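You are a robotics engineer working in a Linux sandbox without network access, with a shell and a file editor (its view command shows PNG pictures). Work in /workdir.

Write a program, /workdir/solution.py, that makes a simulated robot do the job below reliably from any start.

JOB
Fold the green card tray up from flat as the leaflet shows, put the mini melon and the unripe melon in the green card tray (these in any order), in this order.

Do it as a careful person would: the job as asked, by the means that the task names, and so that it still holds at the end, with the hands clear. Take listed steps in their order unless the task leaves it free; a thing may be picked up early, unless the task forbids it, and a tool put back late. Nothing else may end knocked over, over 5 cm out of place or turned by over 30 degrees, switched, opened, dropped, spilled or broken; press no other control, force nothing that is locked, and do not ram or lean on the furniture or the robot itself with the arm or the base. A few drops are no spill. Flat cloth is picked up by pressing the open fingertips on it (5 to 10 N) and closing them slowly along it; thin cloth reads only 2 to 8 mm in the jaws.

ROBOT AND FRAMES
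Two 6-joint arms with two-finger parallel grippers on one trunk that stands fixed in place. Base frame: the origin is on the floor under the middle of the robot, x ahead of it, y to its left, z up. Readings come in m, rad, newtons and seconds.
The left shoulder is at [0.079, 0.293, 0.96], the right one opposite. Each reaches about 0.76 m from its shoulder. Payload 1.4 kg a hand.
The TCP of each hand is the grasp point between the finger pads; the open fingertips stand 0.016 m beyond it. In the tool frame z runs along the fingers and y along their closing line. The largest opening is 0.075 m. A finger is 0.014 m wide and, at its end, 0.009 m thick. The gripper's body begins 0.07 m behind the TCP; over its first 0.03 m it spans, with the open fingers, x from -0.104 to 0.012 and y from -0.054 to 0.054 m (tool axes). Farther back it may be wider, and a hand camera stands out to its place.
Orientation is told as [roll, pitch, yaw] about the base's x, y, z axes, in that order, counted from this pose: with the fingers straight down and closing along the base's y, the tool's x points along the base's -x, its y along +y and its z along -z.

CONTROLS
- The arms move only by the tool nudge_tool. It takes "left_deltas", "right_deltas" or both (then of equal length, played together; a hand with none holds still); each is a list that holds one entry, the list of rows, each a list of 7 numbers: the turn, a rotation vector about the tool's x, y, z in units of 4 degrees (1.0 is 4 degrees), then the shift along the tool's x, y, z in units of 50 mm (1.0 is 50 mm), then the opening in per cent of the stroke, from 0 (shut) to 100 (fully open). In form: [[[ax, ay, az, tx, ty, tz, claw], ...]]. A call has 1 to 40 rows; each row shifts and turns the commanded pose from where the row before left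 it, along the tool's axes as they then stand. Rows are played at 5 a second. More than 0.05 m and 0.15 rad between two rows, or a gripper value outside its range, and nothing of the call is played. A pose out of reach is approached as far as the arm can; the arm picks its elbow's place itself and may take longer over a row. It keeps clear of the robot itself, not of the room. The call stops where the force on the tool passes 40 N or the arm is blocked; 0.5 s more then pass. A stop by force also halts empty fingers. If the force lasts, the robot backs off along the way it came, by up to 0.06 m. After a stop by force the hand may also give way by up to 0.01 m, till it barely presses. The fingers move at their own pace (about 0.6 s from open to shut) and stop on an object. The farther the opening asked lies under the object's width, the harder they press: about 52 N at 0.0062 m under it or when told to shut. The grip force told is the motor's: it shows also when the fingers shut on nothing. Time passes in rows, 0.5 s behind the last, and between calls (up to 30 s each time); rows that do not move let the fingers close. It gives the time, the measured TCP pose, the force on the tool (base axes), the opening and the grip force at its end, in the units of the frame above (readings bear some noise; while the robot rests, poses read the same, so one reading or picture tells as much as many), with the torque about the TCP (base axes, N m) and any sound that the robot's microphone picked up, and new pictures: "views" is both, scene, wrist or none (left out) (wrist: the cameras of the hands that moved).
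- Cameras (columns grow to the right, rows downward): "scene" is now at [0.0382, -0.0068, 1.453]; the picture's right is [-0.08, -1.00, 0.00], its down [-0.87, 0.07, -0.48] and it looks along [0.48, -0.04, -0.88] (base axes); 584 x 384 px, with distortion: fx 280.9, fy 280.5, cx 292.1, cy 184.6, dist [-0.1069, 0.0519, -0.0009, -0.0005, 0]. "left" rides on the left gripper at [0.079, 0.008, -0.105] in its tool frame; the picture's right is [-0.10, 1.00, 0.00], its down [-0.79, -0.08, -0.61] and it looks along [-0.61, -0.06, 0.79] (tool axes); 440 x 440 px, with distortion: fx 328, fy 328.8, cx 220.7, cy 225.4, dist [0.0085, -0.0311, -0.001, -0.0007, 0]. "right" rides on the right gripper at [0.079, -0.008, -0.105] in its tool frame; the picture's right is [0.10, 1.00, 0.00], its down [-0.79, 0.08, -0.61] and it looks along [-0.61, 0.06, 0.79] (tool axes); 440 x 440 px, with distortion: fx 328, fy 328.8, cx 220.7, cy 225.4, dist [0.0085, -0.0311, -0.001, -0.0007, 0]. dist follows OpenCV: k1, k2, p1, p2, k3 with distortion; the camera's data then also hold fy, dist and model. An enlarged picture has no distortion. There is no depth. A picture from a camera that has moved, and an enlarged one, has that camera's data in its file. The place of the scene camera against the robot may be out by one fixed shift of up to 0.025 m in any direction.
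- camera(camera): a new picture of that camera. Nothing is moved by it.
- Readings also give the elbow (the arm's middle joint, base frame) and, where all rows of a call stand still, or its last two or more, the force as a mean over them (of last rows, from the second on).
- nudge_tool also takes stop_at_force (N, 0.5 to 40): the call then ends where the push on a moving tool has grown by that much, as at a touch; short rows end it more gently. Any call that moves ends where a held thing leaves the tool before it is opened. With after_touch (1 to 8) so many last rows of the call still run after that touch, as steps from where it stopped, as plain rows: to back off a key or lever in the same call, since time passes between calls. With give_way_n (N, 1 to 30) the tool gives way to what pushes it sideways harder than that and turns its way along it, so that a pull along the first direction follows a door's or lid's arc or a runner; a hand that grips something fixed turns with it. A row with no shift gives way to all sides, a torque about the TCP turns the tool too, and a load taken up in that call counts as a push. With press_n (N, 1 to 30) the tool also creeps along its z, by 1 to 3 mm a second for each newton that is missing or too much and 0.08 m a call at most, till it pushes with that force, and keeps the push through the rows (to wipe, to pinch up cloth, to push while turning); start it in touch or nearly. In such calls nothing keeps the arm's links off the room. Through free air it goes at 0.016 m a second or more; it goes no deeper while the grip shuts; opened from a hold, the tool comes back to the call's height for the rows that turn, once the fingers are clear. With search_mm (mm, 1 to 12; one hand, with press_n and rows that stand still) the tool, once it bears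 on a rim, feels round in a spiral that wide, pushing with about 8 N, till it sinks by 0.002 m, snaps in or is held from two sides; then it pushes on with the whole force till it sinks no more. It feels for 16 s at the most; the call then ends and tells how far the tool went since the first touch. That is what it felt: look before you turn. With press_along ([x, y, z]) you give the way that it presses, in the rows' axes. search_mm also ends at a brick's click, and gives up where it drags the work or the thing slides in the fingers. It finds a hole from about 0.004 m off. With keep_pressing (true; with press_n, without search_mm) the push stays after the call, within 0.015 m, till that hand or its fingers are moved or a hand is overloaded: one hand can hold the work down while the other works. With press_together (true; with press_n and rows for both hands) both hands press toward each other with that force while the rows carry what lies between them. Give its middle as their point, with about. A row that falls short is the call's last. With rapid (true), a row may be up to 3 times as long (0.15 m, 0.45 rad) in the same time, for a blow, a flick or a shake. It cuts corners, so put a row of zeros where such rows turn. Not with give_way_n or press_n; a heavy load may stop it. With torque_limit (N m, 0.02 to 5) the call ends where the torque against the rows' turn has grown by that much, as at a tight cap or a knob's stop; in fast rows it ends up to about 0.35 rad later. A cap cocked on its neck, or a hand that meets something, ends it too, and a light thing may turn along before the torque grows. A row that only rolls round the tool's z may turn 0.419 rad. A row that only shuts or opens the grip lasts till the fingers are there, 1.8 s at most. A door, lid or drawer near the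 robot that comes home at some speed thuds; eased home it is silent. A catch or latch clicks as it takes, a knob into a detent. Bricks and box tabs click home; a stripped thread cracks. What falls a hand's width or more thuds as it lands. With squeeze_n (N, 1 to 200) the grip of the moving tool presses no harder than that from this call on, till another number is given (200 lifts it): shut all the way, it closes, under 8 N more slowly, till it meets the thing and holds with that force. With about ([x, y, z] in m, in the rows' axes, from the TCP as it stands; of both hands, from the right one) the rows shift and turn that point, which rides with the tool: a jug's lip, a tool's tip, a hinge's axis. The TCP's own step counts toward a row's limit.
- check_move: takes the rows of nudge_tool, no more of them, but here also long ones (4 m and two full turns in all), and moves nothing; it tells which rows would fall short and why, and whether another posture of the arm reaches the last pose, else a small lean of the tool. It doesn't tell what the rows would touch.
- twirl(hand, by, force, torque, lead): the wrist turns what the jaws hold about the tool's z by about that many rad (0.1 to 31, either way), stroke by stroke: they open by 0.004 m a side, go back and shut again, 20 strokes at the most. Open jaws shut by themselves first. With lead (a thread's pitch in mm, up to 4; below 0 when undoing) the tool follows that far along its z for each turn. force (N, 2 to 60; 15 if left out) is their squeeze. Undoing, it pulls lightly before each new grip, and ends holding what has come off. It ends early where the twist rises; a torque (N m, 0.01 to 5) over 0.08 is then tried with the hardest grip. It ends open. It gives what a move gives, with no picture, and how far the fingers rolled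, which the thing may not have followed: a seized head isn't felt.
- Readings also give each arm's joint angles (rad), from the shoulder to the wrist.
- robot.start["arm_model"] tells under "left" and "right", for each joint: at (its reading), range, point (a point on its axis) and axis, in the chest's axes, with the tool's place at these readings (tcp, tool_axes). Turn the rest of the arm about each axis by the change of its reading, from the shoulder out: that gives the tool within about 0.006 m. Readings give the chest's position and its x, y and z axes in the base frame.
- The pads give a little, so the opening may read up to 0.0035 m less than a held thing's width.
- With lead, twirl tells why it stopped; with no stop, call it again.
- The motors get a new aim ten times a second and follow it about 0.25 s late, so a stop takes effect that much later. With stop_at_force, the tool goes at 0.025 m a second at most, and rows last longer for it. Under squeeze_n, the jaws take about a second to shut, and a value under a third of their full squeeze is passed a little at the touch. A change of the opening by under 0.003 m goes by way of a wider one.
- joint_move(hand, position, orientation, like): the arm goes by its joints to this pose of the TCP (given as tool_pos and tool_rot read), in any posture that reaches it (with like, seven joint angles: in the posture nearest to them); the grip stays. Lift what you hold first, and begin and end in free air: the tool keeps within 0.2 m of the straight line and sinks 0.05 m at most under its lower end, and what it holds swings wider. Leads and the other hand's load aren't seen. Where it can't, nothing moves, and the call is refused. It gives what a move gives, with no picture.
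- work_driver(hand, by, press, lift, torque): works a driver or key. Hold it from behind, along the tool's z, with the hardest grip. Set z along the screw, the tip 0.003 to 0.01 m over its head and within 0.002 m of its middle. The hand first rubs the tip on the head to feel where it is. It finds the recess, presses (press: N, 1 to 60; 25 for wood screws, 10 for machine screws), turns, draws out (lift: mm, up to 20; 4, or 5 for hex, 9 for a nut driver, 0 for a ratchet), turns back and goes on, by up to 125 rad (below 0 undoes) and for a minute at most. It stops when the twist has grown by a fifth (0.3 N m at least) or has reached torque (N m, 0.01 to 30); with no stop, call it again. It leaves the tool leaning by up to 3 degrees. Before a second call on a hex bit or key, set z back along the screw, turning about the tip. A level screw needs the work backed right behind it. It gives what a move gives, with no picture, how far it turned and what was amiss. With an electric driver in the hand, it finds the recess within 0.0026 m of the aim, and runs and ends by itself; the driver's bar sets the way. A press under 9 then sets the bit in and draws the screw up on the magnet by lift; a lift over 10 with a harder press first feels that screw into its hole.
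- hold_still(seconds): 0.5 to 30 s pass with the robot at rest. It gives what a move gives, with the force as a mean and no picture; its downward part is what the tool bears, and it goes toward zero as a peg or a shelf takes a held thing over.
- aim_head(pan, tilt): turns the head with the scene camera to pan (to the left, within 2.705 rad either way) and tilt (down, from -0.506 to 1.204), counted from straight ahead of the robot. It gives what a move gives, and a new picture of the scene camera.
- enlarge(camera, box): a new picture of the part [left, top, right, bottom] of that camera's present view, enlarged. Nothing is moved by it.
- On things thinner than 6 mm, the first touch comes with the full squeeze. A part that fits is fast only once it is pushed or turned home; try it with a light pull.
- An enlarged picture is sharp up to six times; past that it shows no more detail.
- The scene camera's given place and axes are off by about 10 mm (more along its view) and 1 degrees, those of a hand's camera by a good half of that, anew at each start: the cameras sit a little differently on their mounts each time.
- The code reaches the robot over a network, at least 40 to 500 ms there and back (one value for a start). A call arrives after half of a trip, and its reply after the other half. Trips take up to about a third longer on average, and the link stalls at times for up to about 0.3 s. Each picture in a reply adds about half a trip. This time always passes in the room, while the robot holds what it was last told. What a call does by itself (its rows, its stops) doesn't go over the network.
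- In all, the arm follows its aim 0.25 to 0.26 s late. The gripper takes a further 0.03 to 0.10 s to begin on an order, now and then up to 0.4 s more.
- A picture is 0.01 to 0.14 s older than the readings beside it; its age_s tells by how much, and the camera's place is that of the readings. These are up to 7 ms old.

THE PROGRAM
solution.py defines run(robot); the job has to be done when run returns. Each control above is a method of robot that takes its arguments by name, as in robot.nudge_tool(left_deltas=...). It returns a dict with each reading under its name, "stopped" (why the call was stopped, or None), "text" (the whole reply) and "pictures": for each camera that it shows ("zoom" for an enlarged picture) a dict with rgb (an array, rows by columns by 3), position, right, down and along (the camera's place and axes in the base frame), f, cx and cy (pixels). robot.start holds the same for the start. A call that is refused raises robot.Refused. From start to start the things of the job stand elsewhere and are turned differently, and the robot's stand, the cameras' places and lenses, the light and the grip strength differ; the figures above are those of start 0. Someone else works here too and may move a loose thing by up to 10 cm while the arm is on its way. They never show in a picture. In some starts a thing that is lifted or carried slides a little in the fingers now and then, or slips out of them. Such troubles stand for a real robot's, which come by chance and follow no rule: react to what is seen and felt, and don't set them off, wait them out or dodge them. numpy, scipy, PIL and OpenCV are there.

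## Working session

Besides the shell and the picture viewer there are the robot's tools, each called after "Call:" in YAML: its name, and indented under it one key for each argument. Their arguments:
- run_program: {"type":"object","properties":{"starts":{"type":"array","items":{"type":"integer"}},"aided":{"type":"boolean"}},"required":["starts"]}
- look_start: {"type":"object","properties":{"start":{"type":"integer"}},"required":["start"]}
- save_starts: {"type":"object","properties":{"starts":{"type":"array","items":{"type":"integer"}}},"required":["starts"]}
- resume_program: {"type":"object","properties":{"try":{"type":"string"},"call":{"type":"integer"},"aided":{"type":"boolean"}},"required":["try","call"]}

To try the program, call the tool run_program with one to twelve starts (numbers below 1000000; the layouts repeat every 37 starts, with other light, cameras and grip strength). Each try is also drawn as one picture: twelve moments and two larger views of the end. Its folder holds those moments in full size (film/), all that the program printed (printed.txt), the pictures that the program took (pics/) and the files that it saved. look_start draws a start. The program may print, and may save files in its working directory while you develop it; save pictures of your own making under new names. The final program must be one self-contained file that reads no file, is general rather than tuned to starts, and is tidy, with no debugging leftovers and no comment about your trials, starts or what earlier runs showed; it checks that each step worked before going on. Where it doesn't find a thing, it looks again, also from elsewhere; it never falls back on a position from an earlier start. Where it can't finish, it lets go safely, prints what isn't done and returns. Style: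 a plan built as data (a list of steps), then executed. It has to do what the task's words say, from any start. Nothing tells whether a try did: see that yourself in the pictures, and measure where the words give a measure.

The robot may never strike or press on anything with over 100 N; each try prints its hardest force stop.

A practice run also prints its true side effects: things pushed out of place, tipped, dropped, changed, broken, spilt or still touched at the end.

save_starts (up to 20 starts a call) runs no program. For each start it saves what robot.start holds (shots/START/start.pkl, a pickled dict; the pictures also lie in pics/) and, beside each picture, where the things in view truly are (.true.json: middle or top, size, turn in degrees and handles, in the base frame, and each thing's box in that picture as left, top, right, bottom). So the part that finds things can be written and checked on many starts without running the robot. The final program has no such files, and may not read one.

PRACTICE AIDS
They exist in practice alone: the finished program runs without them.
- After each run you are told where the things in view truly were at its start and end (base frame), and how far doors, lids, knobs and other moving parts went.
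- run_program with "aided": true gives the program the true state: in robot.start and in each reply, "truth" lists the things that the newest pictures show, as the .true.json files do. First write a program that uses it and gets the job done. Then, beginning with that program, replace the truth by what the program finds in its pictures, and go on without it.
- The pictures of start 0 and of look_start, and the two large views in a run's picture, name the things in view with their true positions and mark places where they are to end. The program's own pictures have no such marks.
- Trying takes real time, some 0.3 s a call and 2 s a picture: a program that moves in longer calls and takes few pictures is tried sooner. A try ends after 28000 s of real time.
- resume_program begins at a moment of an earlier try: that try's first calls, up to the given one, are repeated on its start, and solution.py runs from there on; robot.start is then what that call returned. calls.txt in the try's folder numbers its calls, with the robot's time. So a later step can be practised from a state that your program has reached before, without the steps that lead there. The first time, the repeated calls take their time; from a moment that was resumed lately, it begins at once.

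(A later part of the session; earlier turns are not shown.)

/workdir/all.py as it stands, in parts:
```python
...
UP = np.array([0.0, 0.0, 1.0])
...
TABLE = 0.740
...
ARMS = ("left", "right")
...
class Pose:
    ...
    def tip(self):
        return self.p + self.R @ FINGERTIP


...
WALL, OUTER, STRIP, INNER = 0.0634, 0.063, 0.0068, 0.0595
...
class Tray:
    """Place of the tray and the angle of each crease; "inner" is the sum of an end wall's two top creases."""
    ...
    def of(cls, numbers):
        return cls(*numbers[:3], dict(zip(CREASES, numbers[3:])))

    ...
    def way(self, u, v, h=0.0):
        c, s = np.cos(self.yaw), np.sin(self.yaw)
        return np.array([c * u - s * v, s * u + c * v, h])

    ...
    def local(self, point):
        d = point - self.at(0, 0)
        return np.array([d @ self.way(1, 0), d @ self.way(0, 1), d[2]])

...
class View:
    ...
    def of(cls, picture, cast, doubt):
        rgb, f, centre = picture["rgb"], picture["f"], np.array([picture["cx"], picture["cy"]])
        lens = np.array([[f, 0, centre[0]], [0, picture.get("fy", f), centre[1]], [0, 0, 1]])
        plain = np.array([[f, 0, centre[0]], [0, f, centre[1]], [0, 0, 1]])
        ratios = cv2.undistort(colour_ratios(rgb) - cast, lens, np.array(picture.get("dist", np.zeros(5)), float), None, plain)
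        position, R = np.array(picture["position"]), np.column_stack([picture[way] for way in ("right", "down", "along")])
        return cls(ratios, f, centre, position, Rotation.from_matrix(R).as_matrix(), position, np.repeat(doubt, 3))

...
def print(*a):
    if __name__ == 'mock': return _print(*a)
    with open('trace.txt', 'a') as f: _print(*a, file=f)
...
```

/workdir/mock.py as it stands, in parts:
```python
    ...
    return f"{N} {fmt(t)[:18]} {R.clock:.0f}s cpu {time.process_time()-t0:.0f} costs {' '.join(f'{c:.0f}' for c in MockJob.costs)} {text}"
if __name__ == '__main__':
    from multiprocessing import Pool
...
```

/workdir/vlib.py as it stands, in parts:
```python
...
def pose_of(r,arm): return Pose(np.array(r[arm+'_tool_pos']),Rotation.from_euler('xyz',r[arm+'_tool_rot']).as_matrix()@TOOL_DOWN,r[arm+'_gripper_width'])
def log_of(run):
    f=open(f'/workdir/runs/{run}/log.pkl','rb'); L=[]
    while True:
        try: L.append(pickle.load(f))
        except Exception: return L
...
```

```bash
cd /workdir; cat dev.py tr.py vlib.py; wc -l mock.py; ls runs/049_start16 | head -20
```

```text
import pickle, time
np.set_printoptions(precision=3, suppress=True, linewidth=170)
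_print = print
def print(*a):
    if __name__ == 'mock': return _print(*a)
    with open('trace.txt', 'a') as f: _print(*a, file=f)
def truth_of(reply): return {t['name'].replace('green card tray ', ''): t for t in reply.get('truth', [])}
def tray_from_truth(T, old=None):
    if 'green card tray' in T:
        t = T['green card tray']; y = np.radians(t['yaw'])
        if old is not None: y = old.yaw + (y - old.yaw + np.pi/2) % np.pi - np.pi/2
        else: y = y if np.sin(y) < 0 else y - np.pi
        tray = Tray(t['centre'][0], t['centre'][1], y)
    else: tray = Tray(old.x, old.y, old.yaw)
    if old is not None: tray.angles = dict(old.angles)
    tops = {}
    for n, t in T.items():
        if 'pivot' not in t: continue
        u, v, _ = tray.local(np.array(t['pivot'])); e, s, a = int(np.sign(u)), int(np.sign(v)), np.radians(t['now'])
        if 'ear' in n: tray.angles['ear', e, s] = a
        elif 'outer' in n: tray.angles['outer', e] = a
        elif 'top' in n or 'inner' in n: tops.setdefault(e, []).append(a)
        else: tray.angles['wall', s] = a
        if 'top' in n: TOPS[e] = f'(t{t["now"]:.0f})'
    for e, a in tops.items(): tray.angles['inner', e] = 2*np.mean(a)
    return tray
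def leaflet_from_truth(t):
    y = np.radians(t['yaw']); back = heading(y + np.pi/2); c = np.array([*t['centre'][:2], TABLE])
    if back @ c < 0: back = -back
    return Leaflet(c - back*0.0965, back)
def fmt(tray):
    A = {k: int(round(np.degrees(a))) for k, a in tray.angles.items()}
    return (f"({tray.x:.3f},{tray.y:.3f},{np.degrees(tray.yaw):.0f}) W{A['wall',-1]},{A['wall',1]} " +
            ' '.join(f"[{e:+d} E{A['ear',e,-1]},{A['ear',e,1]} O{A['outer',e]} I{A['inner',e]}{TOPS.get(e,'')}]" for e in SIDES if any(abs(a) > 1 for k, a in A.items() if k[0] != 'wall' and k[1] == e)))
TOPS = {}
CALLS = [0]; PICS = [0]; TRUE = {'tray': None, 'things': {}}; OVERRIDE = True
def keep(*item):
    if __name__ != 'mock':
        with open('log.pkl', 'ab') as f: pickle.dump(item, f)
_call = Rig.call
def call(self, control, **k):
    CALLS[0] += 1
    t0 = self.reply['clock']; r = _call(self, control, **k)
    rows = max([len(v[0]) for n, v in k.items() if n.endswith('_deltas')], default=0)
    if rows and not r['stopped'] and r['clock'] - t0 < rows*.2 + .45: print(f"   SHORT call {CALLS[0]} {r['clock']-t0:.1f}s for {rows} rows")
    picture = None
    if control in ('camera', 'enlarge'):
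        PICS[0] += 1; picture = dict(next(iter(r['pictures'].values())) if control == 'x' else r['pictures']['zoom' if control == 'enlarge' else k['camera']])
        picture['rgb'] = cv2.imencode('.png', picture['rgb'])[1].tobytes()
        if T := truth_of(r):
            TRUE['things'].update(T)
            if TRUE['tray'] or 'green card tray' in T: TRUE['tray'] = tray_from_truth(T, TRUE['tray'])
    keep('call', CALLS[0], control, k, {n: v for n, v in r.items() if n not in ('pictures', 'arm_model', 'text') and (picture or n != 'truth')}, picture)
    if r['heard']: print('   HEARD', r['heard'])
    if r['stopped']: print(f'   STOP #{CALLS[0]}', r['stopped'][:90])
    return r
Rig.call = call
def off(a, b):
    d = np.degrees(a.numbers() - b.numbers()); names = ['W-', 'W+', 'E--', 'E-+', 'E+-', 'E++', 'O-', 'O+', 'I-', 'I+']
    return f"{a.distance_to(b)*1e3:.0f}mm " + ' '.join(f'{n}{x:+.0f}' for n, x in zip(names, d[3:]) if abs(x) > (8 if n[0] == 'I' else 3.5))
class DevEyes(Eyes):
    def scene(self, around=None):
        self.taken.append(Eyes.scene(self, around)); return self.taken[-1]
    def hand(self, arm):
        self.taken.append(Eyes.hand(self, arm)); return self.taken[-1]
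    def calibrate(self, hands):
        seen = Eyes.calibrate(self, hands); true = TRUE['tray']
        print('survey', fmt(seen.tray), f'share {seen.share:.2f}', true and off(seen.tray, true), 'scene', (seen.errors[0]*1e3).round(), 'mounts', {a[0]: len(m) for a, m in self.mounts.items()})
        keep('calibrate', CALLS[0], self.scene_error)
        return seen
    def sight(self, tray, arms, creases, search):
        self.taken = []; first = CALLS[0] + 1; t0 = time.process_time()
        seen = Eyes.sight(self, tray, arms, creases, search); true = TRUE['tray']
        keep('sight', first, CALLS[0], tray.numbers(), arms, creases, search, self.scene_error, self.mounts, seen.tray.numbers(), seen.errors, seen.share, true and true.numbers())
        self.remark = f"s{seen.share:.2f}{'W' * (len(self.taken) > len(arms) + 1)} e{(seen.errors[1, :3]*1e3).round()}"
        if true:
            self.remark += ' off ' + off(seen.tray, true)
            if OVERRIDE:
                views = [replace(self.taken[-1], doubt=np.full(6, .01)), *self.taken[:len(arms)]]
                errors = np.vstack([np.zeros(6), first_errors(true, views[1:], (.04, .04, .12))])
                _, errors, _ = refine(true, np.r_[1e-5, 1e-5, 1e-5, np.full(10, .01)], views, errors, (.016, .011, .007, .005, .003))
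                self.remark += f" true e{(errors[1, :3]*1e3).round()}"
                seen = Sighting(Tray.of(true.numbers()), errors, 1.0)
        return seen
class DevJob(Job):
    def __init__(self, robot):
        Job.__init__(self, robot); self.eyes = DevEyes(self.rig); self.eyes.taken = []
        keep('start', {**{k: v for k, v in robot.start.items() if k != 'pictures'}}, self.eyes.casts)
        if T := truth_of(robot.start): TRUE['things'].update(T); TRUE['tray'] = tray_from_truth(T) if 'green card tray' in T else None
    def survey(self):
        Job.survey(self); T = TRUE['things']
        print('leaflet', self.leaflet.foot[:2], round(np.degrees(np.arctan2(*self.leaflet.back[1::-1]))), 'leaflet' in T and (leaflet_from_truth(T['leaflet']).foot - self.leaflet.foot)[:2])
        if OVERRIDE and 'leaflet' in T: self.leaflet = leaflet_from_truth(T['leaflet'])
    def note_melons(self, views):
        seen = Job.note_melons(self, views); T = TRUE['things']; keep('melons', CALLS[0], len(views), {n: (self.melons[n].centre, self.melons[n].yaw) for n in seen})
        print('   melons', *(f"{n[0]} {self.melons[n].centre}" + (f" off {((self.melons[n].centre - T[n]['centre'])*1e3).round()} {(np.degrees(self.melons[n].yaw) - T[n]['yaw'] + 90) % 180 - 90:.0f}" if n in T else '') for n in sorted(seen)))
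        return seen
    def begin(self, step): print(f"== #{CALLS[0]} {self.rig.reply['clock']:.0f}s {step.name}")
    def look(self, arms, creases=(), search=False):
        try: return Job.look(self, arms, creases, search)
        finally: print(f"   {'SEE' if creases or search else 'aim'} {arms[0][0]}", fmt(self.tray) if creases or search else '', getattr(self.eyes, 'remark', ''))
    def drag(self, goal):
        print(f'== #{CALLS[0]} drag to', fmt(goal)[:19]); Job.drag(self, goal)
    def note(self, tag, arm):
        rig, tray = self.rig, self.tray
        f = np.array(rig.reply[arm + '_wrist_force']); p = rig.pose(arm)
        s = f"   {tag} {arm[0]} {(tray.local(p.tip)*1e3).round()} F{np.array([f@tray.way(1,0), f@tray.way(0,1), f[2]]).round()} w{p.opening*1e3:.0f}"
        if TRUE['tray'] and __name__ != 'mock' and tag.split()[0] in ('pushed', 'pinched', 'lifted', 'pressed'): rig.call('camera', camera=arm); s += ' ' + fmt(TRUE['tray'])
        print(s)
    def get_set(self, step):
        p = Job.get_set(self, step); T = self.tray; R = p.R
        print(f"   hold {(T.local(self.rig.pose(self.holder).tip)[:2]*1e3).round()} posture {p.arm[0]} at {(T.local(p.path[0].point + p.shift)*1e3).round()} z({R[:,2]@T.way(1,0):.2f},{R[:,2]@T.way(0,1):.2f}) x{np.degrees(np.arctan2(R[:,0]@T.way(0,1),R[:,0]@T.way(1,0))):.0f}")
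        return p
    def plan_grasp(self, name, arms, like=None):
        p = Job.plan_grasp(self, name, arms, like); m = self.melons[name]
        print(f"   grasp {p.arm[0]} short {p.path[-1].short*1e3:.0f} tilt {np.degrees(np.arccos(-p.R[2,2])):.0f} slope {np.degrees(np.arcsin(abs(p.R[2,1]))):.0f} skew {np.degrees(np.arcsin(abs(p.R[:,1]@heading(m.yaw)))):.0f}")
        return p
JOB = DevJob
"""tr.py RUN STARTS [from-regex [to-regex]] : one line per step"""
import sys,re
run=sys.argv[1]
for s in sys.argv[2].split(','):
    t=open(f'/workdir/runs/{run}_start{s}/trace.txt').read()
    t=re.sub(r'\[-1 E[^]]* O-?[01] I-?[012](\(t-?[01]\))?\](?= ?\[\+1 E[^]]* O\d\d)','',t); t=re.sub(r' O-?[01] I-?[012](\(t-?[012]\))?','',t)
    t=re.sub(r'\. +',' ',t); t=t.replace('.]',']'); t=re.sub(r'\[ +','[',t); t=re.sub(r'(w\d+) \(0\.[0-9,.-]*\)',r'\1',t); t=re.sub(r' +',' ',t)
    if '-v' not in sys.argv: t=re.sub(r's\d\.\d\dW? e\[[^]]*\] off [^\n]*?true ','',t)
    t=re.sub(r'stopped in row (\d+) \((\w)\w+ hand\): the force on the tool passed its limit at (\d+) N[^\n]*',r'row\1 \2 \3N',t)
    t=re.sub(r'Trouble in trying to [^:]*:','!!',t); t=t.replace(' the ',' ').replace(' long wall',' W').replace('posture ','').replace('0.','.')
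    steps=[re.sub(r'\n ?','; ',x.strip()) for x in t.split('== ')]
    a=[x for x in sys.argv[3:] if x!='-v']; on=not a
    print('---',s)
    for x in steps:
        if a and re.search(a[0],x): on=True
        if len(a)>1 and on and re.search(a[1],x): break
        if on: print(x[:520])
import sys, glob, json, pickle, time, types
src=''.join(open(f).read() for f in sorted(glob.glob('/workdir/src/*.py')))+open('/workdir/dev.py').read()
G={'__name__':'mock'}; sys.modules['mock']=types.ModuleType('mock'); exec(compile(src,'all.py','exec'),G); open('/workdir/all.py','w').write(src)
globals().update({k:v for k,v in G.items() if not k.startswith('__') and k!='print'})
def load(path):
    j=json.load(open(path[:-4]+'.json')); j['rgb']=cv2.imread(path)[...,::-1].copy(); return j
def things(n): return {t['name'].replace('green card tray ',''):t for c in('scene','left','right') for t in json.load(open(f'/workdir/shots/{n}/pics/000_{c}.true.json'))['things']}
def start(n): return pickle.load(open(f'/workdir/shots/{n}/start.pkl','rb'))
def picture_of(view):
    g=view.ratios[...,2]; r=g-view.ratios[...,0]; b=r-view.ratios[...,1]
    return np.clip(np.exp(np.dstack([b,g,r]))-6,0,255).astype('u1')
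def overlay(view,tray,scale=1,text=''):
    im=cv2.resize(picture_of(view),None,fx=scale,fy=scale)
    ch,px,nr,sc=MODEL.borders(tray,view); off,hid=border_offsets(view,px,nr,sc,.006)
    for p,o,h in zip(px,off,hid):
        c=(0,255,255) if abs(o)<.0015 else (255,128,0) if h else (0,0,255)
        cv2.circle(im,tuple((((p+.5)*scale-.5)*8).astype(int)),10,c,-1,cv2.LINE_AA,3)
    cv2.putText(im,text,(4,16),0,.5,(255,255,255),1); return im
def montage(ims,cols,out='/workdir/v/a.png'):
    H=max(i.shape[0] for i in ims); W=max(i.shape[1] for i in ims); ims=[np.pad(i,((0,H-i.shape[0]),(0,W-i.shape[1]),(0,0))) for i in ims]
    ims+=[ims[0]*0]*(-len(ims)%cols); cv2.imwrite(out,np.vstack([np.hstack(ims[i:i+cols]) for i in range(0,len(ims),cols)]))
def pose_of(r,arm): return Pose(np.array(r[arm+'_tool_pos']),Rotation.from_euler('xyz',r[arm+'_tool_rot']).as_matrix()@TOOL_DOWN,r[arm+'_gripper_width'])
def log_of(run):
    f=open(f'/workdir/runs/{run}/log.pkl','rb'); L=[]
    while True:
        try: L.append(pickle.load(f))
        except Exception: return L
def decode(p): return {**p,'rgb':cv2.imdecode(np.frombuffer(p['rgb'],'u1'),1)}
def shots_of(run,L=None):
    """call number -> (camera, picture, reply)"""
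    return {it[1]:(it[3]['camera'],it[5],it[4]) for it in L or log_of(run) if it[0]=='call' and it[5]}
def show(run,ns,cols=4,scale=1):
    S=shots_of(run); ims=[]
    for n in ns:
        im=cv2.resize(decode(S[n][1])['rgb'][...,::-1],None,fx=scale,fy=scale,interpolation=cv2.INTER_AREA).copy(); cv2.putText(im,f'{n} {S[n][0]}',(4,16),0,.5,(255,255,255),1); ims.append(im)
    return ims
def balls_of(r): return np.vstack([arm_balls(a,np.delete(r[a+'_joint angles'],2),r[a+'_gripper_width']) for a in ARMS])
def scene_view(n):
    st=start(n); T=things(n); true=tray_from_truth(T); pic=st['pictures']['scene']; v=View.of(pic,colour_cast(pic),(.02,.02))
    t=locate_tray(true,[v],(.06,.06,.1)); e=np.r_[true.x-t.x,true.y-t.y,0,0,0,0]
    _,e,_=refine(true,np.full(13,1e-5),[v],e[None],[.03,.02,.012,.008,.005,.003]); return v.moved(e[0])
66 mock.py
calls.txt
film
film.png
log.pkl
pics
printed.txt
solution.py
trace.txt
```

```bash
cd /workdir; python3 tr.py 049 16 | cut -c1-420; python3 tr.py 049 11 'close|flap' | cut -c1-420
```

```text
--- 16
survey (.324,.055,-63) W1,-3 [+1 E0,-1] share .91 10mm scene [-12 -1 -8 -6 -10 -3] mounts {'l': 3, 'r': 3}; melons m [.632 -.049 .771] off [10 0 -2] 3 u [.543 -.094 .772] off [10 -1 -1] 1; leaflet [.432 .384] 52 [-.01 .019]
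#23 32s lift far W; aim r e[2 -3 3]; aim l e[-0 2 1]; hold [48 -25] l at [52 132 -1] z(.00,.10) x180; at edge 4 dz 1 l [53 137 1] F[-0 6 5] w0; lifted l [54 117 43] F[5 12 -2] w0 W0,39 [+1 E0,-2]; SEE l (.316,.059,-63) W0,15 e[1 5 1]
#45 94s lift near W; aim l e[-1 3 3]; aim r e[-0 -0 -0]; hold [83 20] r at [80 -132 0] z(-.25,-.10) x179; at edge 3 dz -6 r [80 -139 -1] F[0 -8 -4] w0; lifted r [81 -118 43] F[-0 -12 1] w0 W48,15 ; SEE r (.317,.058,-64) W21,15 e[-2 -0 1]
#73 142s fold near W; aim l e[-1 3 1]; aim r e[-1 -1 1]; hold [44 22] r at [100 -128 8] z(-.37,.07) x-178; pushed r [99 -37 31] F[10 -8 30] w0 W143,15 [-1 E-17,0] [+1 E-11,0]; SEE r (.316,.057,-64) W85,15 [-1 E-7,0] [+1 E2,0] e[-3 -2 -0]
#95 211s fold far W; aim r e[-3 -1 2]; aim l e[-1 3 1]; hold [83 -26] l at [38 130 1] z(.37,-.07) x-92; pushed l [36 34 29] F[-7 8 21] w0 W85,146 [-1 E-7,-24] [+1 E1,-24]; SEE l (.316,.058,-64) W85,89 [-1 E-7,-23] [+1 E1,-23] e[0 1 -1]
#121 drag to (.376,.058,-94) W; aim l e[-2 2 9]; SEE l (.381,.060,-94) W84,89 [-1 E-7,-23] [+1 E1,-23] e[1 4 5]
#138 311s turn in near ear of left end; aim r e[1 -1 3]; aim l e[-2 1 6]; hold [82 -0] l at [-168 -78 27] z(.17,-.00) x-15; pushed l [-87 -55 45] F[-1 4 -2] w0 W77,89 [-1 E158,-23] [+1 E1,-23]; SEE l (.381,.060,-94) W76,89 [-1 E94,-23] [+1 E1,-23] e[-2 3 4]
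#158 359s turn in far ear of left end; aim l e[-1 2 3]; hold [82 0] l at [-164 91 30] z(.32,-.00) x-0; pushed l [-85 51 53] F[-1 -5 2] w0 W76,80 [-1 E94,155] [+1 E1,-23]; SEE l (.381,.060,-94) W76,80 [-1 E94,92] [+1 E1,-23] e[-1 3 3]
#170 386s turn in near ear of right end; aim l e[-1 6 2]; aim r e[0 -0 4]; hold [-39 -3] r at [170 -77 29] z(-.17,.00) x-149; pushed r [89 -61 49] F[1 0 2] w0 W73,80 [-1 E94,92] [+1 E158,-23]; SEE r (.381,.060,-94) W73,80 [-1 E94,92] [+1 E95,-23] e[-2 -2 1]
#192 437s turn in far ear of right end; aim r e[-1 0 -3]; hold [-38 -3] r at [166 96 32] z(-.32,.00) x-147; pushed r [88 61 60] F[3 -5 0] w0 W73,76 [-1 E94,92] [+1 E95,160]; SEE r (.381,.060,-94) W73,76 [-1 E94,92] [+1 E95,96] e[-2 -2 1]
#204 470s ease back far ear of right end; aim r e[-4 -3 3]; hold [-38 -3] r at [111 46 54] z(-.17,.00) x-149; pushed r [114 41 54] F[-1 4 -0] w0 W73,88 [-1 E94,92] [+1 E95,66]; SEE r (.381,.060,-94) W73,86 [-1 E94,92] [+1 E95,77] e[-5 -1 3]
#215 483s square far ear of right end; aim r e[-3 -2 1]; hold [-38 -3] r at [129 35 48] z(-.32,.00) x-147; pushed r [83 64 55] F[4 -6 1] w0 W73,66 [-1 E94,92] [+1 E95,156]; SEE r (.381,.060,-94) W73,73 [-1 E94,92] [+1 E95,96] e[-3 -2 1]
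#227 508s ease back far ear of right end; aim r e[-3 -2 -1]; hold [-38 -3] r at [112 47 59] z(-.17,.00) x-119; pushed r [113 42 59] F[-3 4 -0] w0 W73,78 [-1 E94,92] [+1 E95,80]; SEE r (.382,.060,-94) W73,78 [-1 E94,92] [+1 E95,80] e[-4 -2 3]
#238 521s square far ear of right end; aim r e[-2 -1 0]; hold [-38 -4] r at [128 40 53] z(-.32,.00) x-147; pushed r [81 70 55] F[3 -4 1] w0 W73,64 [-1 E94,92] [+1 E95,163]; SEE r (.382,.060,-94) W73,72 [-1 E94,92] [+1 E95,98] e[-1 -1 1]
#250 546s straighten near W; aim r e[1 -3 6]; hold [-38 -4] r at [97 -90 41] z(-.20,.00) x-0; pushed r [97 -77 46] F[3 -5 -0] w0 W92,72 [-1 E94,92] [+1 E95,98]; SEE r (.382,.059,-94) W85,72 [-1 E94,92] [+1 E95,98] e[8 -4 1]
#261 567s straighten far W; aim r e[-2 -3 -1]; hold [-39 -4] r at [97 92 48] z(-.20,.00) x-119; pushed r [99 77 50] F[-2 8 -1] w0 W85,92 [-1 E94,92] [+1 E95,98]; SEE r (.382,.059,-94) W85,90 [-1 E94,92] [+1 E95,98] e[-2 -3 1]
#272 588s lift flap of right end; aim r e[-2 2 -0]; hold [-38 -4] r at [254 2 0] z(.10,.00) x-90; at edge 6 dz -6 r [257 5 -6] F[5 3 -1] w0; lifted r [229 4 74] F[4 -1 -0] w0 W85,90 [+1 E95,98 O28 I23(t12)]; SEE r (.382,.059,-94) W85,90 [-1 E94,92] [+1 E95,98 O6 I0(t-0)] e[0 2 -0]
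#290 613s raise outer wall of right end; aim r e[-4 1 0]; hold [-38 -4] r at [255 4 -0] z(-.08,-.00) x-90; pushed r [108 5 98] F[5 -4 4] w0 W85,90 [+1 E95,98 O91 I33(t20)]; SEE r (.382,.059,-94) W85,90 [+1 E95,98 O50 I10(t9)] e[-1 1 -2]
#308 646s roll inner wall of right end over; aim r e[-3 -1 2]; hold [-38 -4] r at [197 3 89] z(-.10,-.00) x-90; pushed r [108 3 25] F[0 -2 5] w31 W86,90 [+1 E92,94 O90 I151(t99)]; pinched r [122 2 26] F[-9 7 4] w10 W86,90 [+1 E90,90 O90 I179(t70)]; SEE r (.384,.055,-96) W86,90 [+1 E90,90 O90 I179(t69)] e[-0 -1 2]
#322 668s press tabs of right end home; aim r e[1 0 1]; hold [-39 -3] r at [120 -1 67] z(.00,.17) x-90; pressed r [122 -4 65] F[0 -0 26] w0 W86,90 [+1 E90,90 O90 I179(t70)]; SEE r (.384,.055,-96) W86,90 [+1 E90,90 O90 I179(t69)] e[1 1 0]
#333 681s press tabs of right end home; aim r e[1 0 1]; hold [-39 -3] r at [120 -1 67] z(.00,.17) x-90; pressed r [123 -5 65] F[-1 1 26] w0 W86,90 [+1 E90,90 O90 I178(t70)]; SEE r (.384,.055,-96) W86,90 [+1 E90,90 O90 I178(t69)] e[1 -0 1]
#344 694s press tabs of right end home; aim r e[1 -0 1]; hold [-38 -3] r at [119 -1 67] z(.00,.17) x-90; pressed r [123 -4 65] F[0 2 28] w0 W86,90 [+1 E90,90 O90 I178(t70)]; SEE r (.384,.055,-96) W86,90 [+1 E90,90 O90 I178(t70)] e[1 -0 1]
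#355 708s press tabs of right end home; aim r e[1 -1 1]; hold [-38 -3] r at [119 -1 67] z(.00,.17) x-90; pressed r [123 -5 65] F[-0 -0 26] w0 W86,90 [+1 E90,90 O90 I178(t70)]; SEE r (.384,.055,-96) W86,90 [+1 E90,90 O90 I178(t70)] e[1 -0 1]; Stopped: could not press tabs of right end home Not done: close right end; close left end; put melons in tray.
--- 11
#302 566s lift flap of right end; aim r e[-3 1 2]; hold [-80 -2] r at [255 3 -2] z(.10,-.00) x-90; at edge 10 dz -1 r [253 6 0] F[6 -1 1] w0; lifted r [225 5 80] F[3 -0 -0] w0 W90,87 [+1 E84,82 O25 I27(t14)]; SEE r (.396,.088,-78) W90,87 [-1 E91,93] [+1 E84,82 O5 I-3(t-2)] e[-3 0 -0]
#319 590s lift flap of right end; aim r e[-2 -1 -0]; hold [-81 -2] r at [253 3 0] z(.10,-.00) x-90; at edge 8 dz -1 r [253 3 1] F[6 6 2] w0; lifted r [223 2 78] F[2 1 -0] w0 W89,87 [+1 E84,82 O32 I18(t9)]; SEE r (.396,.088,-78) W89,87 [-1 E91,93] [+1 E84,82 O8 I0(t-0)] e[-3 1 -0]
#335 608s raise outer wall of right end; aim r e[-3 1 -2]; hold [-81 -2] r at [254 3 4] z(-.08,.20) x-91; pushed r [102 3 106] F[-2 5 3] w0 W88,87 [+1 E90,90 O90 I30(t22)]; SEE r (.396,.088,-78) W88,87 [+1 E90,90 O50 I12(t10)] e[-1 -3 -3]
#352 638s roll inner wall of right end over; aim r e[-1 -5 1]; hold [-81 -1] r at [192 2 91] z(.00,.00) x-90; pushed r [105 -1 34] F[-2 4 12] w31 W88,87 [+1 E90,90 O89 I152(t98)]; pinched r [111 0 36] F[-2 7 10] w9 W88,87 [+1 E90,90 O90 I180(t69)]; SEE r (.396,.089,-78) W88,87 [+1 E89,89 O52 I112(t53)] e[-0 -4 0]
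#366 658s roll inner wall of right end over; aim r e[1 -6 1]; hold [-80 -1] r at [113 1 70] z(.00,.00) x-90; STOP #372 row31 r 42N; !! right hand was stopped: row31 r 42N; SEE l (.396,.089,-78) W88,87 [+1 E89,98 O52 I106(t53)] e[0 0 0]
#383 688s roll inner wall of right end over; aim l e[6 7 6]; aim r e[-3 -1 -1]; hold [-80 -2] r at [120 3 76] z(.00,.00) x-90; STOP #396 row31 r 40N; !! right hand was stopped: row31 r 40N; SEE l (.396,.089,-78) W88,92 [+1 E103,98 O52 I108(t50)] e[0 0 0]
#407 731s roll inner wall of right end over; aim l e[2 3 7]; aim r e[-2 -1 -1]; hold [-82 -3] r at [119 2 74] z(.00,.00) x-90; STOP #420 row31 r 41N; !! right hand was stopped: row31 r 41N; SEE l (.397,.089,-78) W89,92 [+1 E103,98 O52 I111(t52)] e[0 0 0]; Stopped: could not roll inner wall of right end over Not done: close right end; close left end; put melons in tray.
```

```bash
cd /workdir
cat > t2.py <<'E'
from vlib import *
import re
# touch-down raw data
for s in [0,1,3,5,6,11,16,17,18,19,29,34]:
    try: L=log_of(f'049_start{s}')
    except Exception: continue
    calls=[it for it in L if it[0]=='call']
    out=[]
    for i,it in enumerate(calls):
        if it[2]!='nudge_tool': continue
        arm=[k for k in it[3] if k.endswith('_deltas')][0][:-7]
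        rows=np.array(it[3][arm+'_deltas'][0])
        if len(rows)<=2 and abs(np.linalg.norm(rows[:,3:6].sum(0))*50-8)<.05 and np.abs(rows[:,:3]).max()<1e-3:
            seq=[calls[i-1],it]
            for nx in calls[i+1:i+5]:
                r=np.array(nx[3].get(arm+'_deltas',[[[9]*7]])[0])
                if len(r)<=2 and abs(np.linalg.norm(r[:,3:6].sum(0))*50-5)<.05: seq.append(nx)
                else: break
            z=[(pose_of(c[4],arm).tip[2]-TABLE)*1e3 for c in seq]; F=[c[4][arm+'_wrist_force'][2] for c in seq]
            out.append(f"  #{it[1]} {arm[0]} z "+' '.join(f'{x:.1f}' for x in z)+' F '+' '.join(f'{x:.0f}' for x in F))
    print(s); print('\n'.join(out))
E
python3 t2.py
```

```text
0
  #38 l z 9.2 1.1 0.2 F 1 1 9
  #53 l z 11.2 1.9 0.3 F 1 1 8
  #92 r z 6.2 -1.5 -6.3 -12.4 -17.2 F 1 2 1 1 1
1
  #37 l z 11.0 3.5 -0.9 -2.4 F 1 1 5 9
  #64 r z 14.7 7.5 1.7 -3.0 -7.9 F 1 1 2 1 1
  #84 r z 13.6 8.0 6.8 F 0 9 11
  #112 r z 17.0 8.0 5.7 F 1 0 6
  #142 r z 18.9 9.7 6.0 4.7 F 1 2 3 9
3
  #51 l z 7.4 1.4 -1.0 F 2 1 5
  #77 r z 12.0 4.7 3.5 F 1 5 10
  #137 l z 14.4 5.3 1.7 0.7 F 1 1 3 10
  #329 r z 15.7 7.9 1.5 0.1 F 2 0 1 8
  #346 r z 16.4 8.6 2.9 1.5 F 1 0 1 9
5
  #37 l z 8.2 0.3 -0.8 F 1 2 10
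  #62 r z 8.4 2.1 0.8 F 2 8 18
6
  #51 l z 10.5 2.5 -0.1 F 1 1 8
11
  #37 l z 8.5 1.9 -0.3 F 1 2 10
  #62 r z 8.9 1.4 0.3 F 1 5 10
  #109 l z 7.2 -0.3 -5.6 -6.6 F 2 2 1 16
  #310 r z 10.8 4.7 -0.4 -1.5 F 2 2 4 11
  #326 r z 11.9 4.2 -0.4 -1.6 F 1 2 4 11
  #343 r z 14.6 6.1 2.2 -0.0 F 1 1 2 11
16
  #37 l z 10.1 2.3 0.6 F 1 2 7
  #63 r z 11.5 3.1 -1.2 -6.6 -10.4 F 1 2 1 2 1
  #113 l z 13.3 5.2 4.0 F 2 1 7
  #280 r z 9.8 2.5 -1.7 -7.4 -11.9 F 2 2 1 1 1
  #298 r z 8.8 1.7 -3.5 -8.4 -12.8 F 1 2 1 1 1
19
  #64 l z 14.3 4.9 3.4 F 2 1 7
29
  #37 l z 10.2 2.7 -0.6 -2.0 F 2 2 5 12
  #63 r z 10.6 2.4 -2.6 -6.5 -12.7 F 2 1 2 1 2
  #81 r z 12.3 3.7 -0.7 -5.3 -10.4 F 1 1 2 2 1
  #99 r z 12.4 4.4 -1.5 -6.1 -11.8 F 2 2 1 1 2
  #117 r z 10.7 3.5 -1.2 -7.3 -11.2 F 0 1 2 1 1
  #135 r z 11.0 3.3 -1.3 -6.6 -11.5 F 2 2 1 1 1
  #153 r z 12.9 4.0 -2.3 -6.8 -11.6 F 0 1 2 1 2
34
  #37 l z 8.5 1.3 -1.4 F 1 2 13
  #63 r z 11.7 7.4 F 1 8
  #101 r z 14.1 10.2 F 1 11
  #149 l z 14.5 6.1 4.0 F 1 1 5
  #270 r z 12.6 5.7 1.7 1.1 F 1 1 4 12
  #287 r z 15.0 7.8 1.4 -0.2 F 1 2 2 8
```

```bash
cd /workdir; python3 tr.py 049 0,5,3,1 'lift far' 'turn in' | cut -c1-400 | head -60
```

```text
--- 0
#23 32s lift far W; aim r e[-1 2 3]; STOP #30 row5 r 40N; aim l e[-3 -4 2]; hold [85 -26] l at [79 137 -2] z(.00,.10) x-180; at edge 6 dz 0 l [79 139 1] F[-4 3 4] w0; lifted l [78 120 41] F[0 8 -4] w0 W3,26 ; SEE l (.273,.055,-45) W1,7 e[-1 -2 2]
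#46 95s lift far W; aim l e[-3 -4 0]; hold [87 -18] l at [79 137 -0] z(-.00,.10) x-180; at edge 3 dz -0 l [79 143 1] F[-2 6 5] w0; lifted l [78 118 41] F[3 7 -2] w0 W1,44 ; SEE l (.268,.052,-45) W1,19 e[-2 -3 1]
#61 drag to (.328,.052,-45) W; aim l e[-0 -4 2]; SEE l (.322,.056,-44) W1,19 e[-1 -2 -1]
#78 178s lift near W; aim l e[-6 2 4]; aim r e[-5 8 5]; hold [84 22] r at [89 -134 -5] z(-.00,-.10) x180; at edge 1 dz -11 r [90 -142 -7] F[1 -7 -4] w0; lifted r [90 -118 38] F[1 -13 3] w0 W53,19 ; SEE r (.322,.055,-44) W24,19 e[-4 6 2]
#102 221s fold near W; aim l e[-5 2 3]; aim r e[-5 2 2]; hold [-2 23] r at [75 -125 10] z(-.37,.07) x-178; STOP #117 row23 r 42N; !! right hand was stopped: row23 r 42N; SEE l (.322,.054,-44) W40,19 e[0 0 0]
#128 269s fold near W; aim l e[-3 -2 5]; aim r e[-5 2 2]; hold [-47 23] r at [40 -116 25] z(-.37,.07) x-178; STOP #141 row22 r 42N; !! right hand was stopped: row22 r 42N; SEE l (.321,.054,-44) W43,19 e[0 0 0]
#152 316s fold near W; aim l e[-4 -1 5]; aim r e[-5 2 3]; hold [-48 23] r at [40 -114 27] z(-.37,.07) x-178; STOP #165 row22 r 42N; !! right hand was stopped: row22 r 42N; SEE l (.321,.053,-44) W45,19 e[0 0 0]
#176 362s fold near W; aim l e[-4 -2 5]; aim r e[-4 1 3]; hold [-48 22] r at [39 -113 28] z(-.37,.07) x-178; STOP #189 row22 r 42N; !! right hand was stopped: row22 r 42N; SEE l (.320,.053,-44) W46,19 e[0 0 0]; Stopped: could not fold near W Not done: raise Ws; turn ears in; close right end; close left end; put melons in tray.
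--- 5
#23 34s lift far W; aim r e[-3 2 -1]; aim l e[-1 -0 2]; hold [83 -26] l at [81 133 -2] z(.00,.10) x180; at edge 2 dz -1 l [81 140 0] F[0 5 4] w0; lifted l [81 123 43] F[5 9 -2] w0 W0,41 ; SEE l (.314,.113,-33) W0,16 e[0 -1 1]
#45 96s lift near W; aim l e[-4 2 2]; aim r e[-2 -3 3]; hold [83 23] r at [80 -129 -3] z(-.00,-.10) x180; at edge 6 dz 1 r [80 -131 4] F[1 -6 -2] w0; lifted r [80 -111 51] F[-0 -11 1] w0 W48,16 ; SEE r (.314,.113,-33) W21,16 e[-2 -2 -0]
#70 140s fold near W; aim l e[1 -2 4]; aim r e[-3 -2 -1]; hold [-48 23] r at [37 -125 9] z(-.37,.07) x-178; pushed r [35 -115 34] F[5 -18 17] w0 W33,16 ; SEE r (.315,.114,-31) W33,16 e[-0 -1 0]
#92 190s fold near W; aim r e[-2 -1 0]; hold [-47 24] r at [36 -121 21] z(-.37,.07) x-178; pushed r [41 -86 19] F[2 -14 5] w0 W17,16 ; SEE r (.323,.164,-12) W35,16 e[1 -4 -1]
#106 drag to (.293,.134,-12) W; aim l e[-1 3 3]; SEE l (.299,.138,-12) W34,16 e[2 0 0]
#122 284s fold near W; aim l e[-4 2 5]; STOP #129 row4 l 46N; aim r e[-3 -2 2]; hold [-0 25] r at [72 -120 19] z(-.20,.08) x-179; STOP #136 row24 r 42N; !! right hand was stopped: row24 r 42N; SEE l (.306,.160,2) W34,18 [+1 E0,4] e[-2 2 1]
#149 drag to (.366,.070,2) W34; aim l e[-2 -0 4]; SEE l (.357,.077,0) W36,18 e[-2 -2 2]
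#162 390s fold near W; aim l e[-5 0 4]; aim r e[2 -4 1]; hold [80 24] r at [-2 -118 22] z(.20,.08) x149; pushed r [-1 -30 30] F[-1 -5 24] w0 W148,18 [-1 E-31,0] [+1 E-31,1]; SEE r (.356,.076,0) W93,18 [-1 E-36,0] [+1 E-36,1] e[-1 -4 3]
#181 440s fold far W; aim r e[4 -6 2]; aim l e[-1 1 2]; hold [44 -27] l at [-34 129 4] z(.37,-.07) x-117; pushed l [-36 53 18] F[-0 10 9] w0 W93,136 [-1 E-36,-4] [+1 E-36,-4]; SEE l (.356,.076,0) W93,81 [-1 E-36,-1] [+1 E-36,-1] e[1 -1 1]
--- 3
#36 82s lift far W; aim r e[2 -7 1]; aim l e[0 1 3]; hold [47 -26] l at [51 131 -3] z(.00,.10) x-180; at edge 0 dz -1 l [52 140 -1] F[3 9 7] w0; lifted l [54 121 40] F[3 11 -2] w0 W0,38 ; SEE l (.378,.186,-50) W0,14 e[-1 2 1]
#59 118s lift near W; aim l e[-2 5 4]; aim r e[1 -0 0]; hold [45 23] r at [49 -133 -0] z(-.00,-.10) x180; at edge 6 dz 4 r [50 -136 8] F[-2 -1 -2] w0; lifted r [51 -113 55] F[1 -13 1] w0 W51,14 ; SEE r (.379,.186,-50) W22,14 e[3 -1 0]
#85 162s fold near W; aim l e[-2 1 4]; aim r e[1 -3 3]; hold [-47 22] r at [32 -128 7] z(-.20,.08) x-179; pushed r [33 -39 29] F[4 -7 22] w0 W146,14 [-1 E-23,0] [+1 E-23,0]; SEE r (.379,.186,-50) W92,14 [-1 E-34,0] [+1 E-33,0] e[0 -1 -1]
#106 drag to (.349,.216,-80) W; aim l e[-1 -2 3]; SEE l (.348,.217,-80) W92,14 [-1 E-34,0] [+1 E-33,0] e[1 -1 6]
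#122 256s fold far W; aim r e[-1 -3 1]; aim l e[0 -1 0]; hold [81 -30] l at [-1 131 1] z(.20,-.08) x-91; pushed l [-2 36 24] F[-3 5 17] w0 W92,143 [-1 E-34,-15] [+1 E-33,-15]; SEE l (.342,.220,-78) W92,87 [-1 E-34,-12] [+1 E-33,-12] e[0 0 0]
#146 drag to (.372,.190,-78) W; aim l e[-0 -4 2]; SEE l (.372,.193,-78) W92,86 [-1 E-34,-12] [+1 E-33,-12] e[0 -4 3]
--- 1
#23 28s lift far W; aim r e[5 -12 -6]; aim l e[-0 -3 1]; hold [3 -25] l at [-3 132 -1] z(-.00,.10) x-0; at edge -2 dz -2 l [0 144 -3] F[-3 2 7] w0; lifted l [-1 123 37] F[0 13 -2] w0 W0,37 ; SEE l (.431,.162,-91) W0,13 e[-1 -1 0]
#46 89s lift near W; aim l e[1 -4 4]; aim r e[4 -1 -2]; hold [1 23] r at [-1 -137 2] z(-.25,-.10) x-1; at edge -7 dz -4 r [10 -153 -3] F[-1 -12 -3] w0; lifted r [1 -88 48] F[1 -0 0] w0 W0,13 ; SEE r (.431,.161,-91) W0,13 e[7 -6 -6]
#75 138s lift near W; aim r e[5 -3 -4]; hold [1 23] r at [-3 -137 4] z(-.25,-.10) x-1; at edge 5 dz 5 r [7 -142 8] F[-1 -10 6] w0; STOP #87 row4 l 40N; !! right hand was stopped: row4 l 40N; SHORT call 89 1.8s for 10 rows; SEE l (.435,.156,-90) W1,13 e[-2 2 3]
#98 170s lift near W; aim l e[1 -5 4]; aim r e[5 -2 -4]; hold [2 22] r at [23 -137 4] z(-.13,-.10) x-1; at edge 4 dz 5 r [24 -142 7] F[-10 -2 1] w0; STOP #115 row3 l 40N; !! right hand was stopped: row3 l 40N; SHORT call 117 1.6s for 10 rows; SEE l (.436,.152,-89) W0,13 e[-2 2 3]
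#126 214s lift near W; aim l e[1 -4 4]; aim r e[5 -2 -5]; hold [2 23] r at [23 -137 5] z(-.13,-.10) x-1; at edge 6 dz 4 r [35 -140 8] F[3 -9 -1] w0; STOP #146 row3 l 40N; !! right hand was stopped: row3 l 40N; SHORT call 148 2.2s for 10 rows; SEE l (.439,.148,-87) W0,13 e[-2 1 3]
#157 260s lift near W; aim l e[1 -4 4]; !! right hand did not get where it was sent; SEE l (.438,.147,-87) W0,13 e[-3 2 3]
#175 290s lift near W; aim l e[0 -4 4]; SHORT call 183 4.4s for 22 rows; !! joint_move was refused: it found no way there; nothing moved; SHORT call 186 .8s for 2 rows; SEE l (.438,.147,-87) W0,13 e[-2 2 3]; Stopped: could not lift near W Not done: raise Ws; turn ears in; close right end; close left end; put melons in tray.
```

```bash
cd /workdir; cat > t3.py <<'E'
from vlib import *
def seq(run,ns,tray=None):
    L=log_of(run); calls={it[1]:it for it in L if it[0]=='call'}
    sights=[it for it in L if it[0]=='sight']
    for n in ns:
        it=calls[n]; s=[x for x in sights if x[2]<=n][-1]; T=Tray.of(s[-1] if s[-1] is not None else s[9])
        r=it[4]; B=np.column_stack([T.way(1,0),T.way(0,1),UP]); o=f"#{n} {it[2][:6]} {r['clock']:.1f}"
        for arm in ARMS:
            p=pose_of(r,arm); rows=it[3].get(arm+'_deltas')
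            o+=f" | {arm[0]}{len(rows[0]) if rows else ''} tip{(T.local(p.tip)*1e3).round()} z{(p.R[:,2]@B).round(2)} F{(np.array(r[arm+'_wrist_force'])@B).round()} w{p.opening*1e3:.0f}"
        print(re.sub(r' +',' ',o).replace('. ',' ').replace('.]',']').replace('[ ','['), (r['stopped'] or '')[:40])
import re
if __name__=='__main__': seq(sys.argv[1],range(int(sys.argv[2]),int(sys.argv[3])+1))
E
python3 t3.py 049_start0 113 120; python3 t3.py 049_start0 139 143;  python3 t3.py 049_start5 83 87; python3 t3.py 049_start5 98 101; python3 t3.py 049_start16 86 90; ls runs/049_start0/film; sed -n 112,120p runs/049_start0/calls.txt | cut -c1-200
```

```text
#113 camera 243.0 | l tip[-1 22 0] z[0.14 -0.25 -0.96] F[-6 7 25] w0 | r tip[71 -138 165] z[-0.36 0.07 -0.93] F[1 1 1] w75 
#114 enlarg 243.0 | l tip[-2 23 0] z[0.14 -0.25 -0.96] F[-6 7 25] w0 | r tip[70 -137 165] z[-0.36 0.07 -0.93] F[1 1 1] w75 
#115 nudge_ 246.2 | l tip[-2 23 0] z[0.14 -0.25 -0.96] F[-5 6 24] w0 | r2 tip[70 -137 165] z[-0.37 0.07 -0.93] F[-0 2 0] w0 
#116 nudge_ 248.2 | l tip[-2 23 0] z[0.14 -0.25 -0.96] F[-4 6 26] w0 | r6 tip[76 -150 15] z[-0.37 0.07 -0.93] F[-1 -1 2] w0 
#117 nudge_ 253.6 | l tip[-0 23 3] z[0.15 -0.26 -0.96] F[-1 3 6] w0 | r24 tip[76 -105 52] z[-0.38 -0.18 -0.91] F[3 -3 6] w0 stopped in row 23 (right hand): the forc
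#118 nudge_ 254.8 | l tip[-0 23 3] z[0.15 -0.26 -0.96] F[-1 2 6] w0 | r2 tip[76 -104 51] z[-0.38 -0.18 -0.91] F[3 -4 6] w0 
#119 nudge_ 256.9 | l tip[-1 23 3] z[0.15 -0.26 -0.96] F[-0 2 6] w0 | r6 tip[76 -93 118] z[-0.38 -0.12 -0.92] F[-1 0 -2] w0 
#120 nudge_ 258.1 | l2 tip[-0 23 3] z[0.15 -0.26 -0.96] F[0 2 6] w0 | r tip[76 -93 118] z[-0.38 -0.12 -0.92] F[1 0 -2] w0 
#139 nudge_ 293.8 | l tip[-47 23 2] z[-0.01 -0.24 -0.97] F[-1 8 27] w0 | r2 tip[37 -127 156] z[-0.37 0.07 -0.93] F[1 1 0] w0 
#140 nudge_ 295.7 | l tip[-47 23 2] z[-0.01 -0.24 -0.97] F[-1 8 26] w0 | r5 tip[41 -139 29] z[-0.37 0.07 -0.93] F[-1 -1 2] w0 
#141 nudge_ 300.9 | l tip[-45 24 4] z[-0.01 -0.25 -0.97] F[2 5 8] w0 | r24 tip[39 -105 54] z[-0.39 -0.17 -0.9 ] F[3 -2 8] w0 stopped in row 22 (right hand): the forc
#142 nudge_ 302.1 | l tip[-45 24 4] z[-0.01 -0.24 -0.97] F[3 3 8] w0 | r2 tip[39 -105 54] z[-0.39 -0.17 -0.9 ] F[3 -2 8] w0 
#143 nudge_ 304.1 | l tip[-45 24 4] z[-0.01 -0.25 -0.97] F[2 4 7] w0 | r6 tip[40 -92 122] z[-0.38 -0.1 -0.92] F[-0 -3 -2] w0 
#83 nudge_ 167.3 | l tip[-48 23 3] z[-0.01 -0.24 -0.97] F[-1 7 26] w0 | r2 tip[35 -140 161] z[-0.36 0.07 -0.93] F[-1 1 -2] w0 
#84 nudge_ 169.4 | l tip[-48 23 3] z[-0.02 -0.24 -0.97] F[-1 7 25] w0 | r6 tip[37 -148 13] z[-0.36 0.08 -0.93] F[-0 -0 1] w0 
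#85 nudge_ 175.1 | l tip[-48 24 2] z[-0.02 -0.23 -0.97] F[0 8 27] w0 | r24 tip[35 -115 34] z[-0.36 -0.27 -0.89] F[5 -18 17] w0 
#86 camera 175.1 | l tip[-48 24 2] z[-0.02 -0.23 -0.97] F[0 8 27] w0 | r tip[35 -115 34] z[-0.36 -0.27 -0.89] F[5 -18 17] w0 
#87 hold_s 185.0 | l tip[-46 24 5] z[-0.01 -0.23 -0.97] F[3 3 8] w0 | r tip[35 -127 38] z[-0.36 -0.32 -0.88] F[1 -2 2] w0 
#98 nudge_ 209.0 | l tip[-55 28 5] z[-0.05 -0.21 -0.98] F[-0 4 7] w0 | r24 tip[41 -86 19] z[-0.34 -0.14 -0.93] F[2 -14 5] w0 
#99 camera 209.0 | l tip[-55 28 5] z[-0.05 -0.21 -0.98] F[-0 4 7] w0 | r tip[41 -86 19] z[-0.34 -0.14 -0.93] F[2 -14 5] w0 
#100 hold_s 218.4 | l tip[-57 27 5] z[-0.06 -0.22 -0.97] F[-1 4 11] w0 | r tip[44 -66 15] z[-0.33 -0.06 -0.94] F[3 -11 5] w0 
#101 nudge_ 220.7 | l tip[-57 27 5] z[-0.06 -0.22 -0.97] F[-2 4 10] w0 | r7 tip[37 -82 81] z[-0.36 0.07 -0.93] F[2 6 -1] w0 
#86 enlarg 187.9 | l tip[44 22 2] z[0.15 -0.25 -0.96] F[-3 5 26] w0 | r tip[101 -139 161] z[-0.37 0.07 -0.93] F[0 -1 1] w75 
#87 nudge_ 190.7 | l tip[44 22 2] z[0.15 -0.25 -0.96] F[-3 6 26] w0 | r2 tip[100 -138 162] z[-0.37 0.07 -0.93] F[0 -1 1] w0 
#88 nudge_ 192.6 | l tip[44 21 2] z[0.15 -0.25 -0.96] F[-3 6 25] w0 | r6 tip[100 -152 11] z[-0.37 0.07 -0.93] F[-1 -1 2] w0 
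#89 nudge_ 198.2 | l tip[44 22 2] z[0.15 -0.25 -0.96] F[-3 6 26] w0 | r24 tip[99 -37 31] z[-0.39 0.06 -0.92] F[10 -8 30] w0 
#90 camera 198.2 | l tip[44 22 2] z[0.15 -0.25 -0.96] F[-3 6 26] w0 | r tip[99 -37 31] z[-0.39 0.06 -0.92] F[10 -8 30] w0 
00_0s.png
01_19s.png
02_33s.png
03_69s.png
04_88s.png
05_105s.png
06_163s.png
07_188s.png
08_229s.png
09_294s.png
10_348s.png
11_415s.png
112 243.0 s nudge_tool
113 243.3 s camera
114 243.8 s enlarge
115 246.2 s nudge_tool
116 248.2 s nudge_tool
117 253.6 s nudge_tool
118 254.8 s nudge_tool
119 256.9 s nudge_tool
120 258.1 s nudge_tool
```

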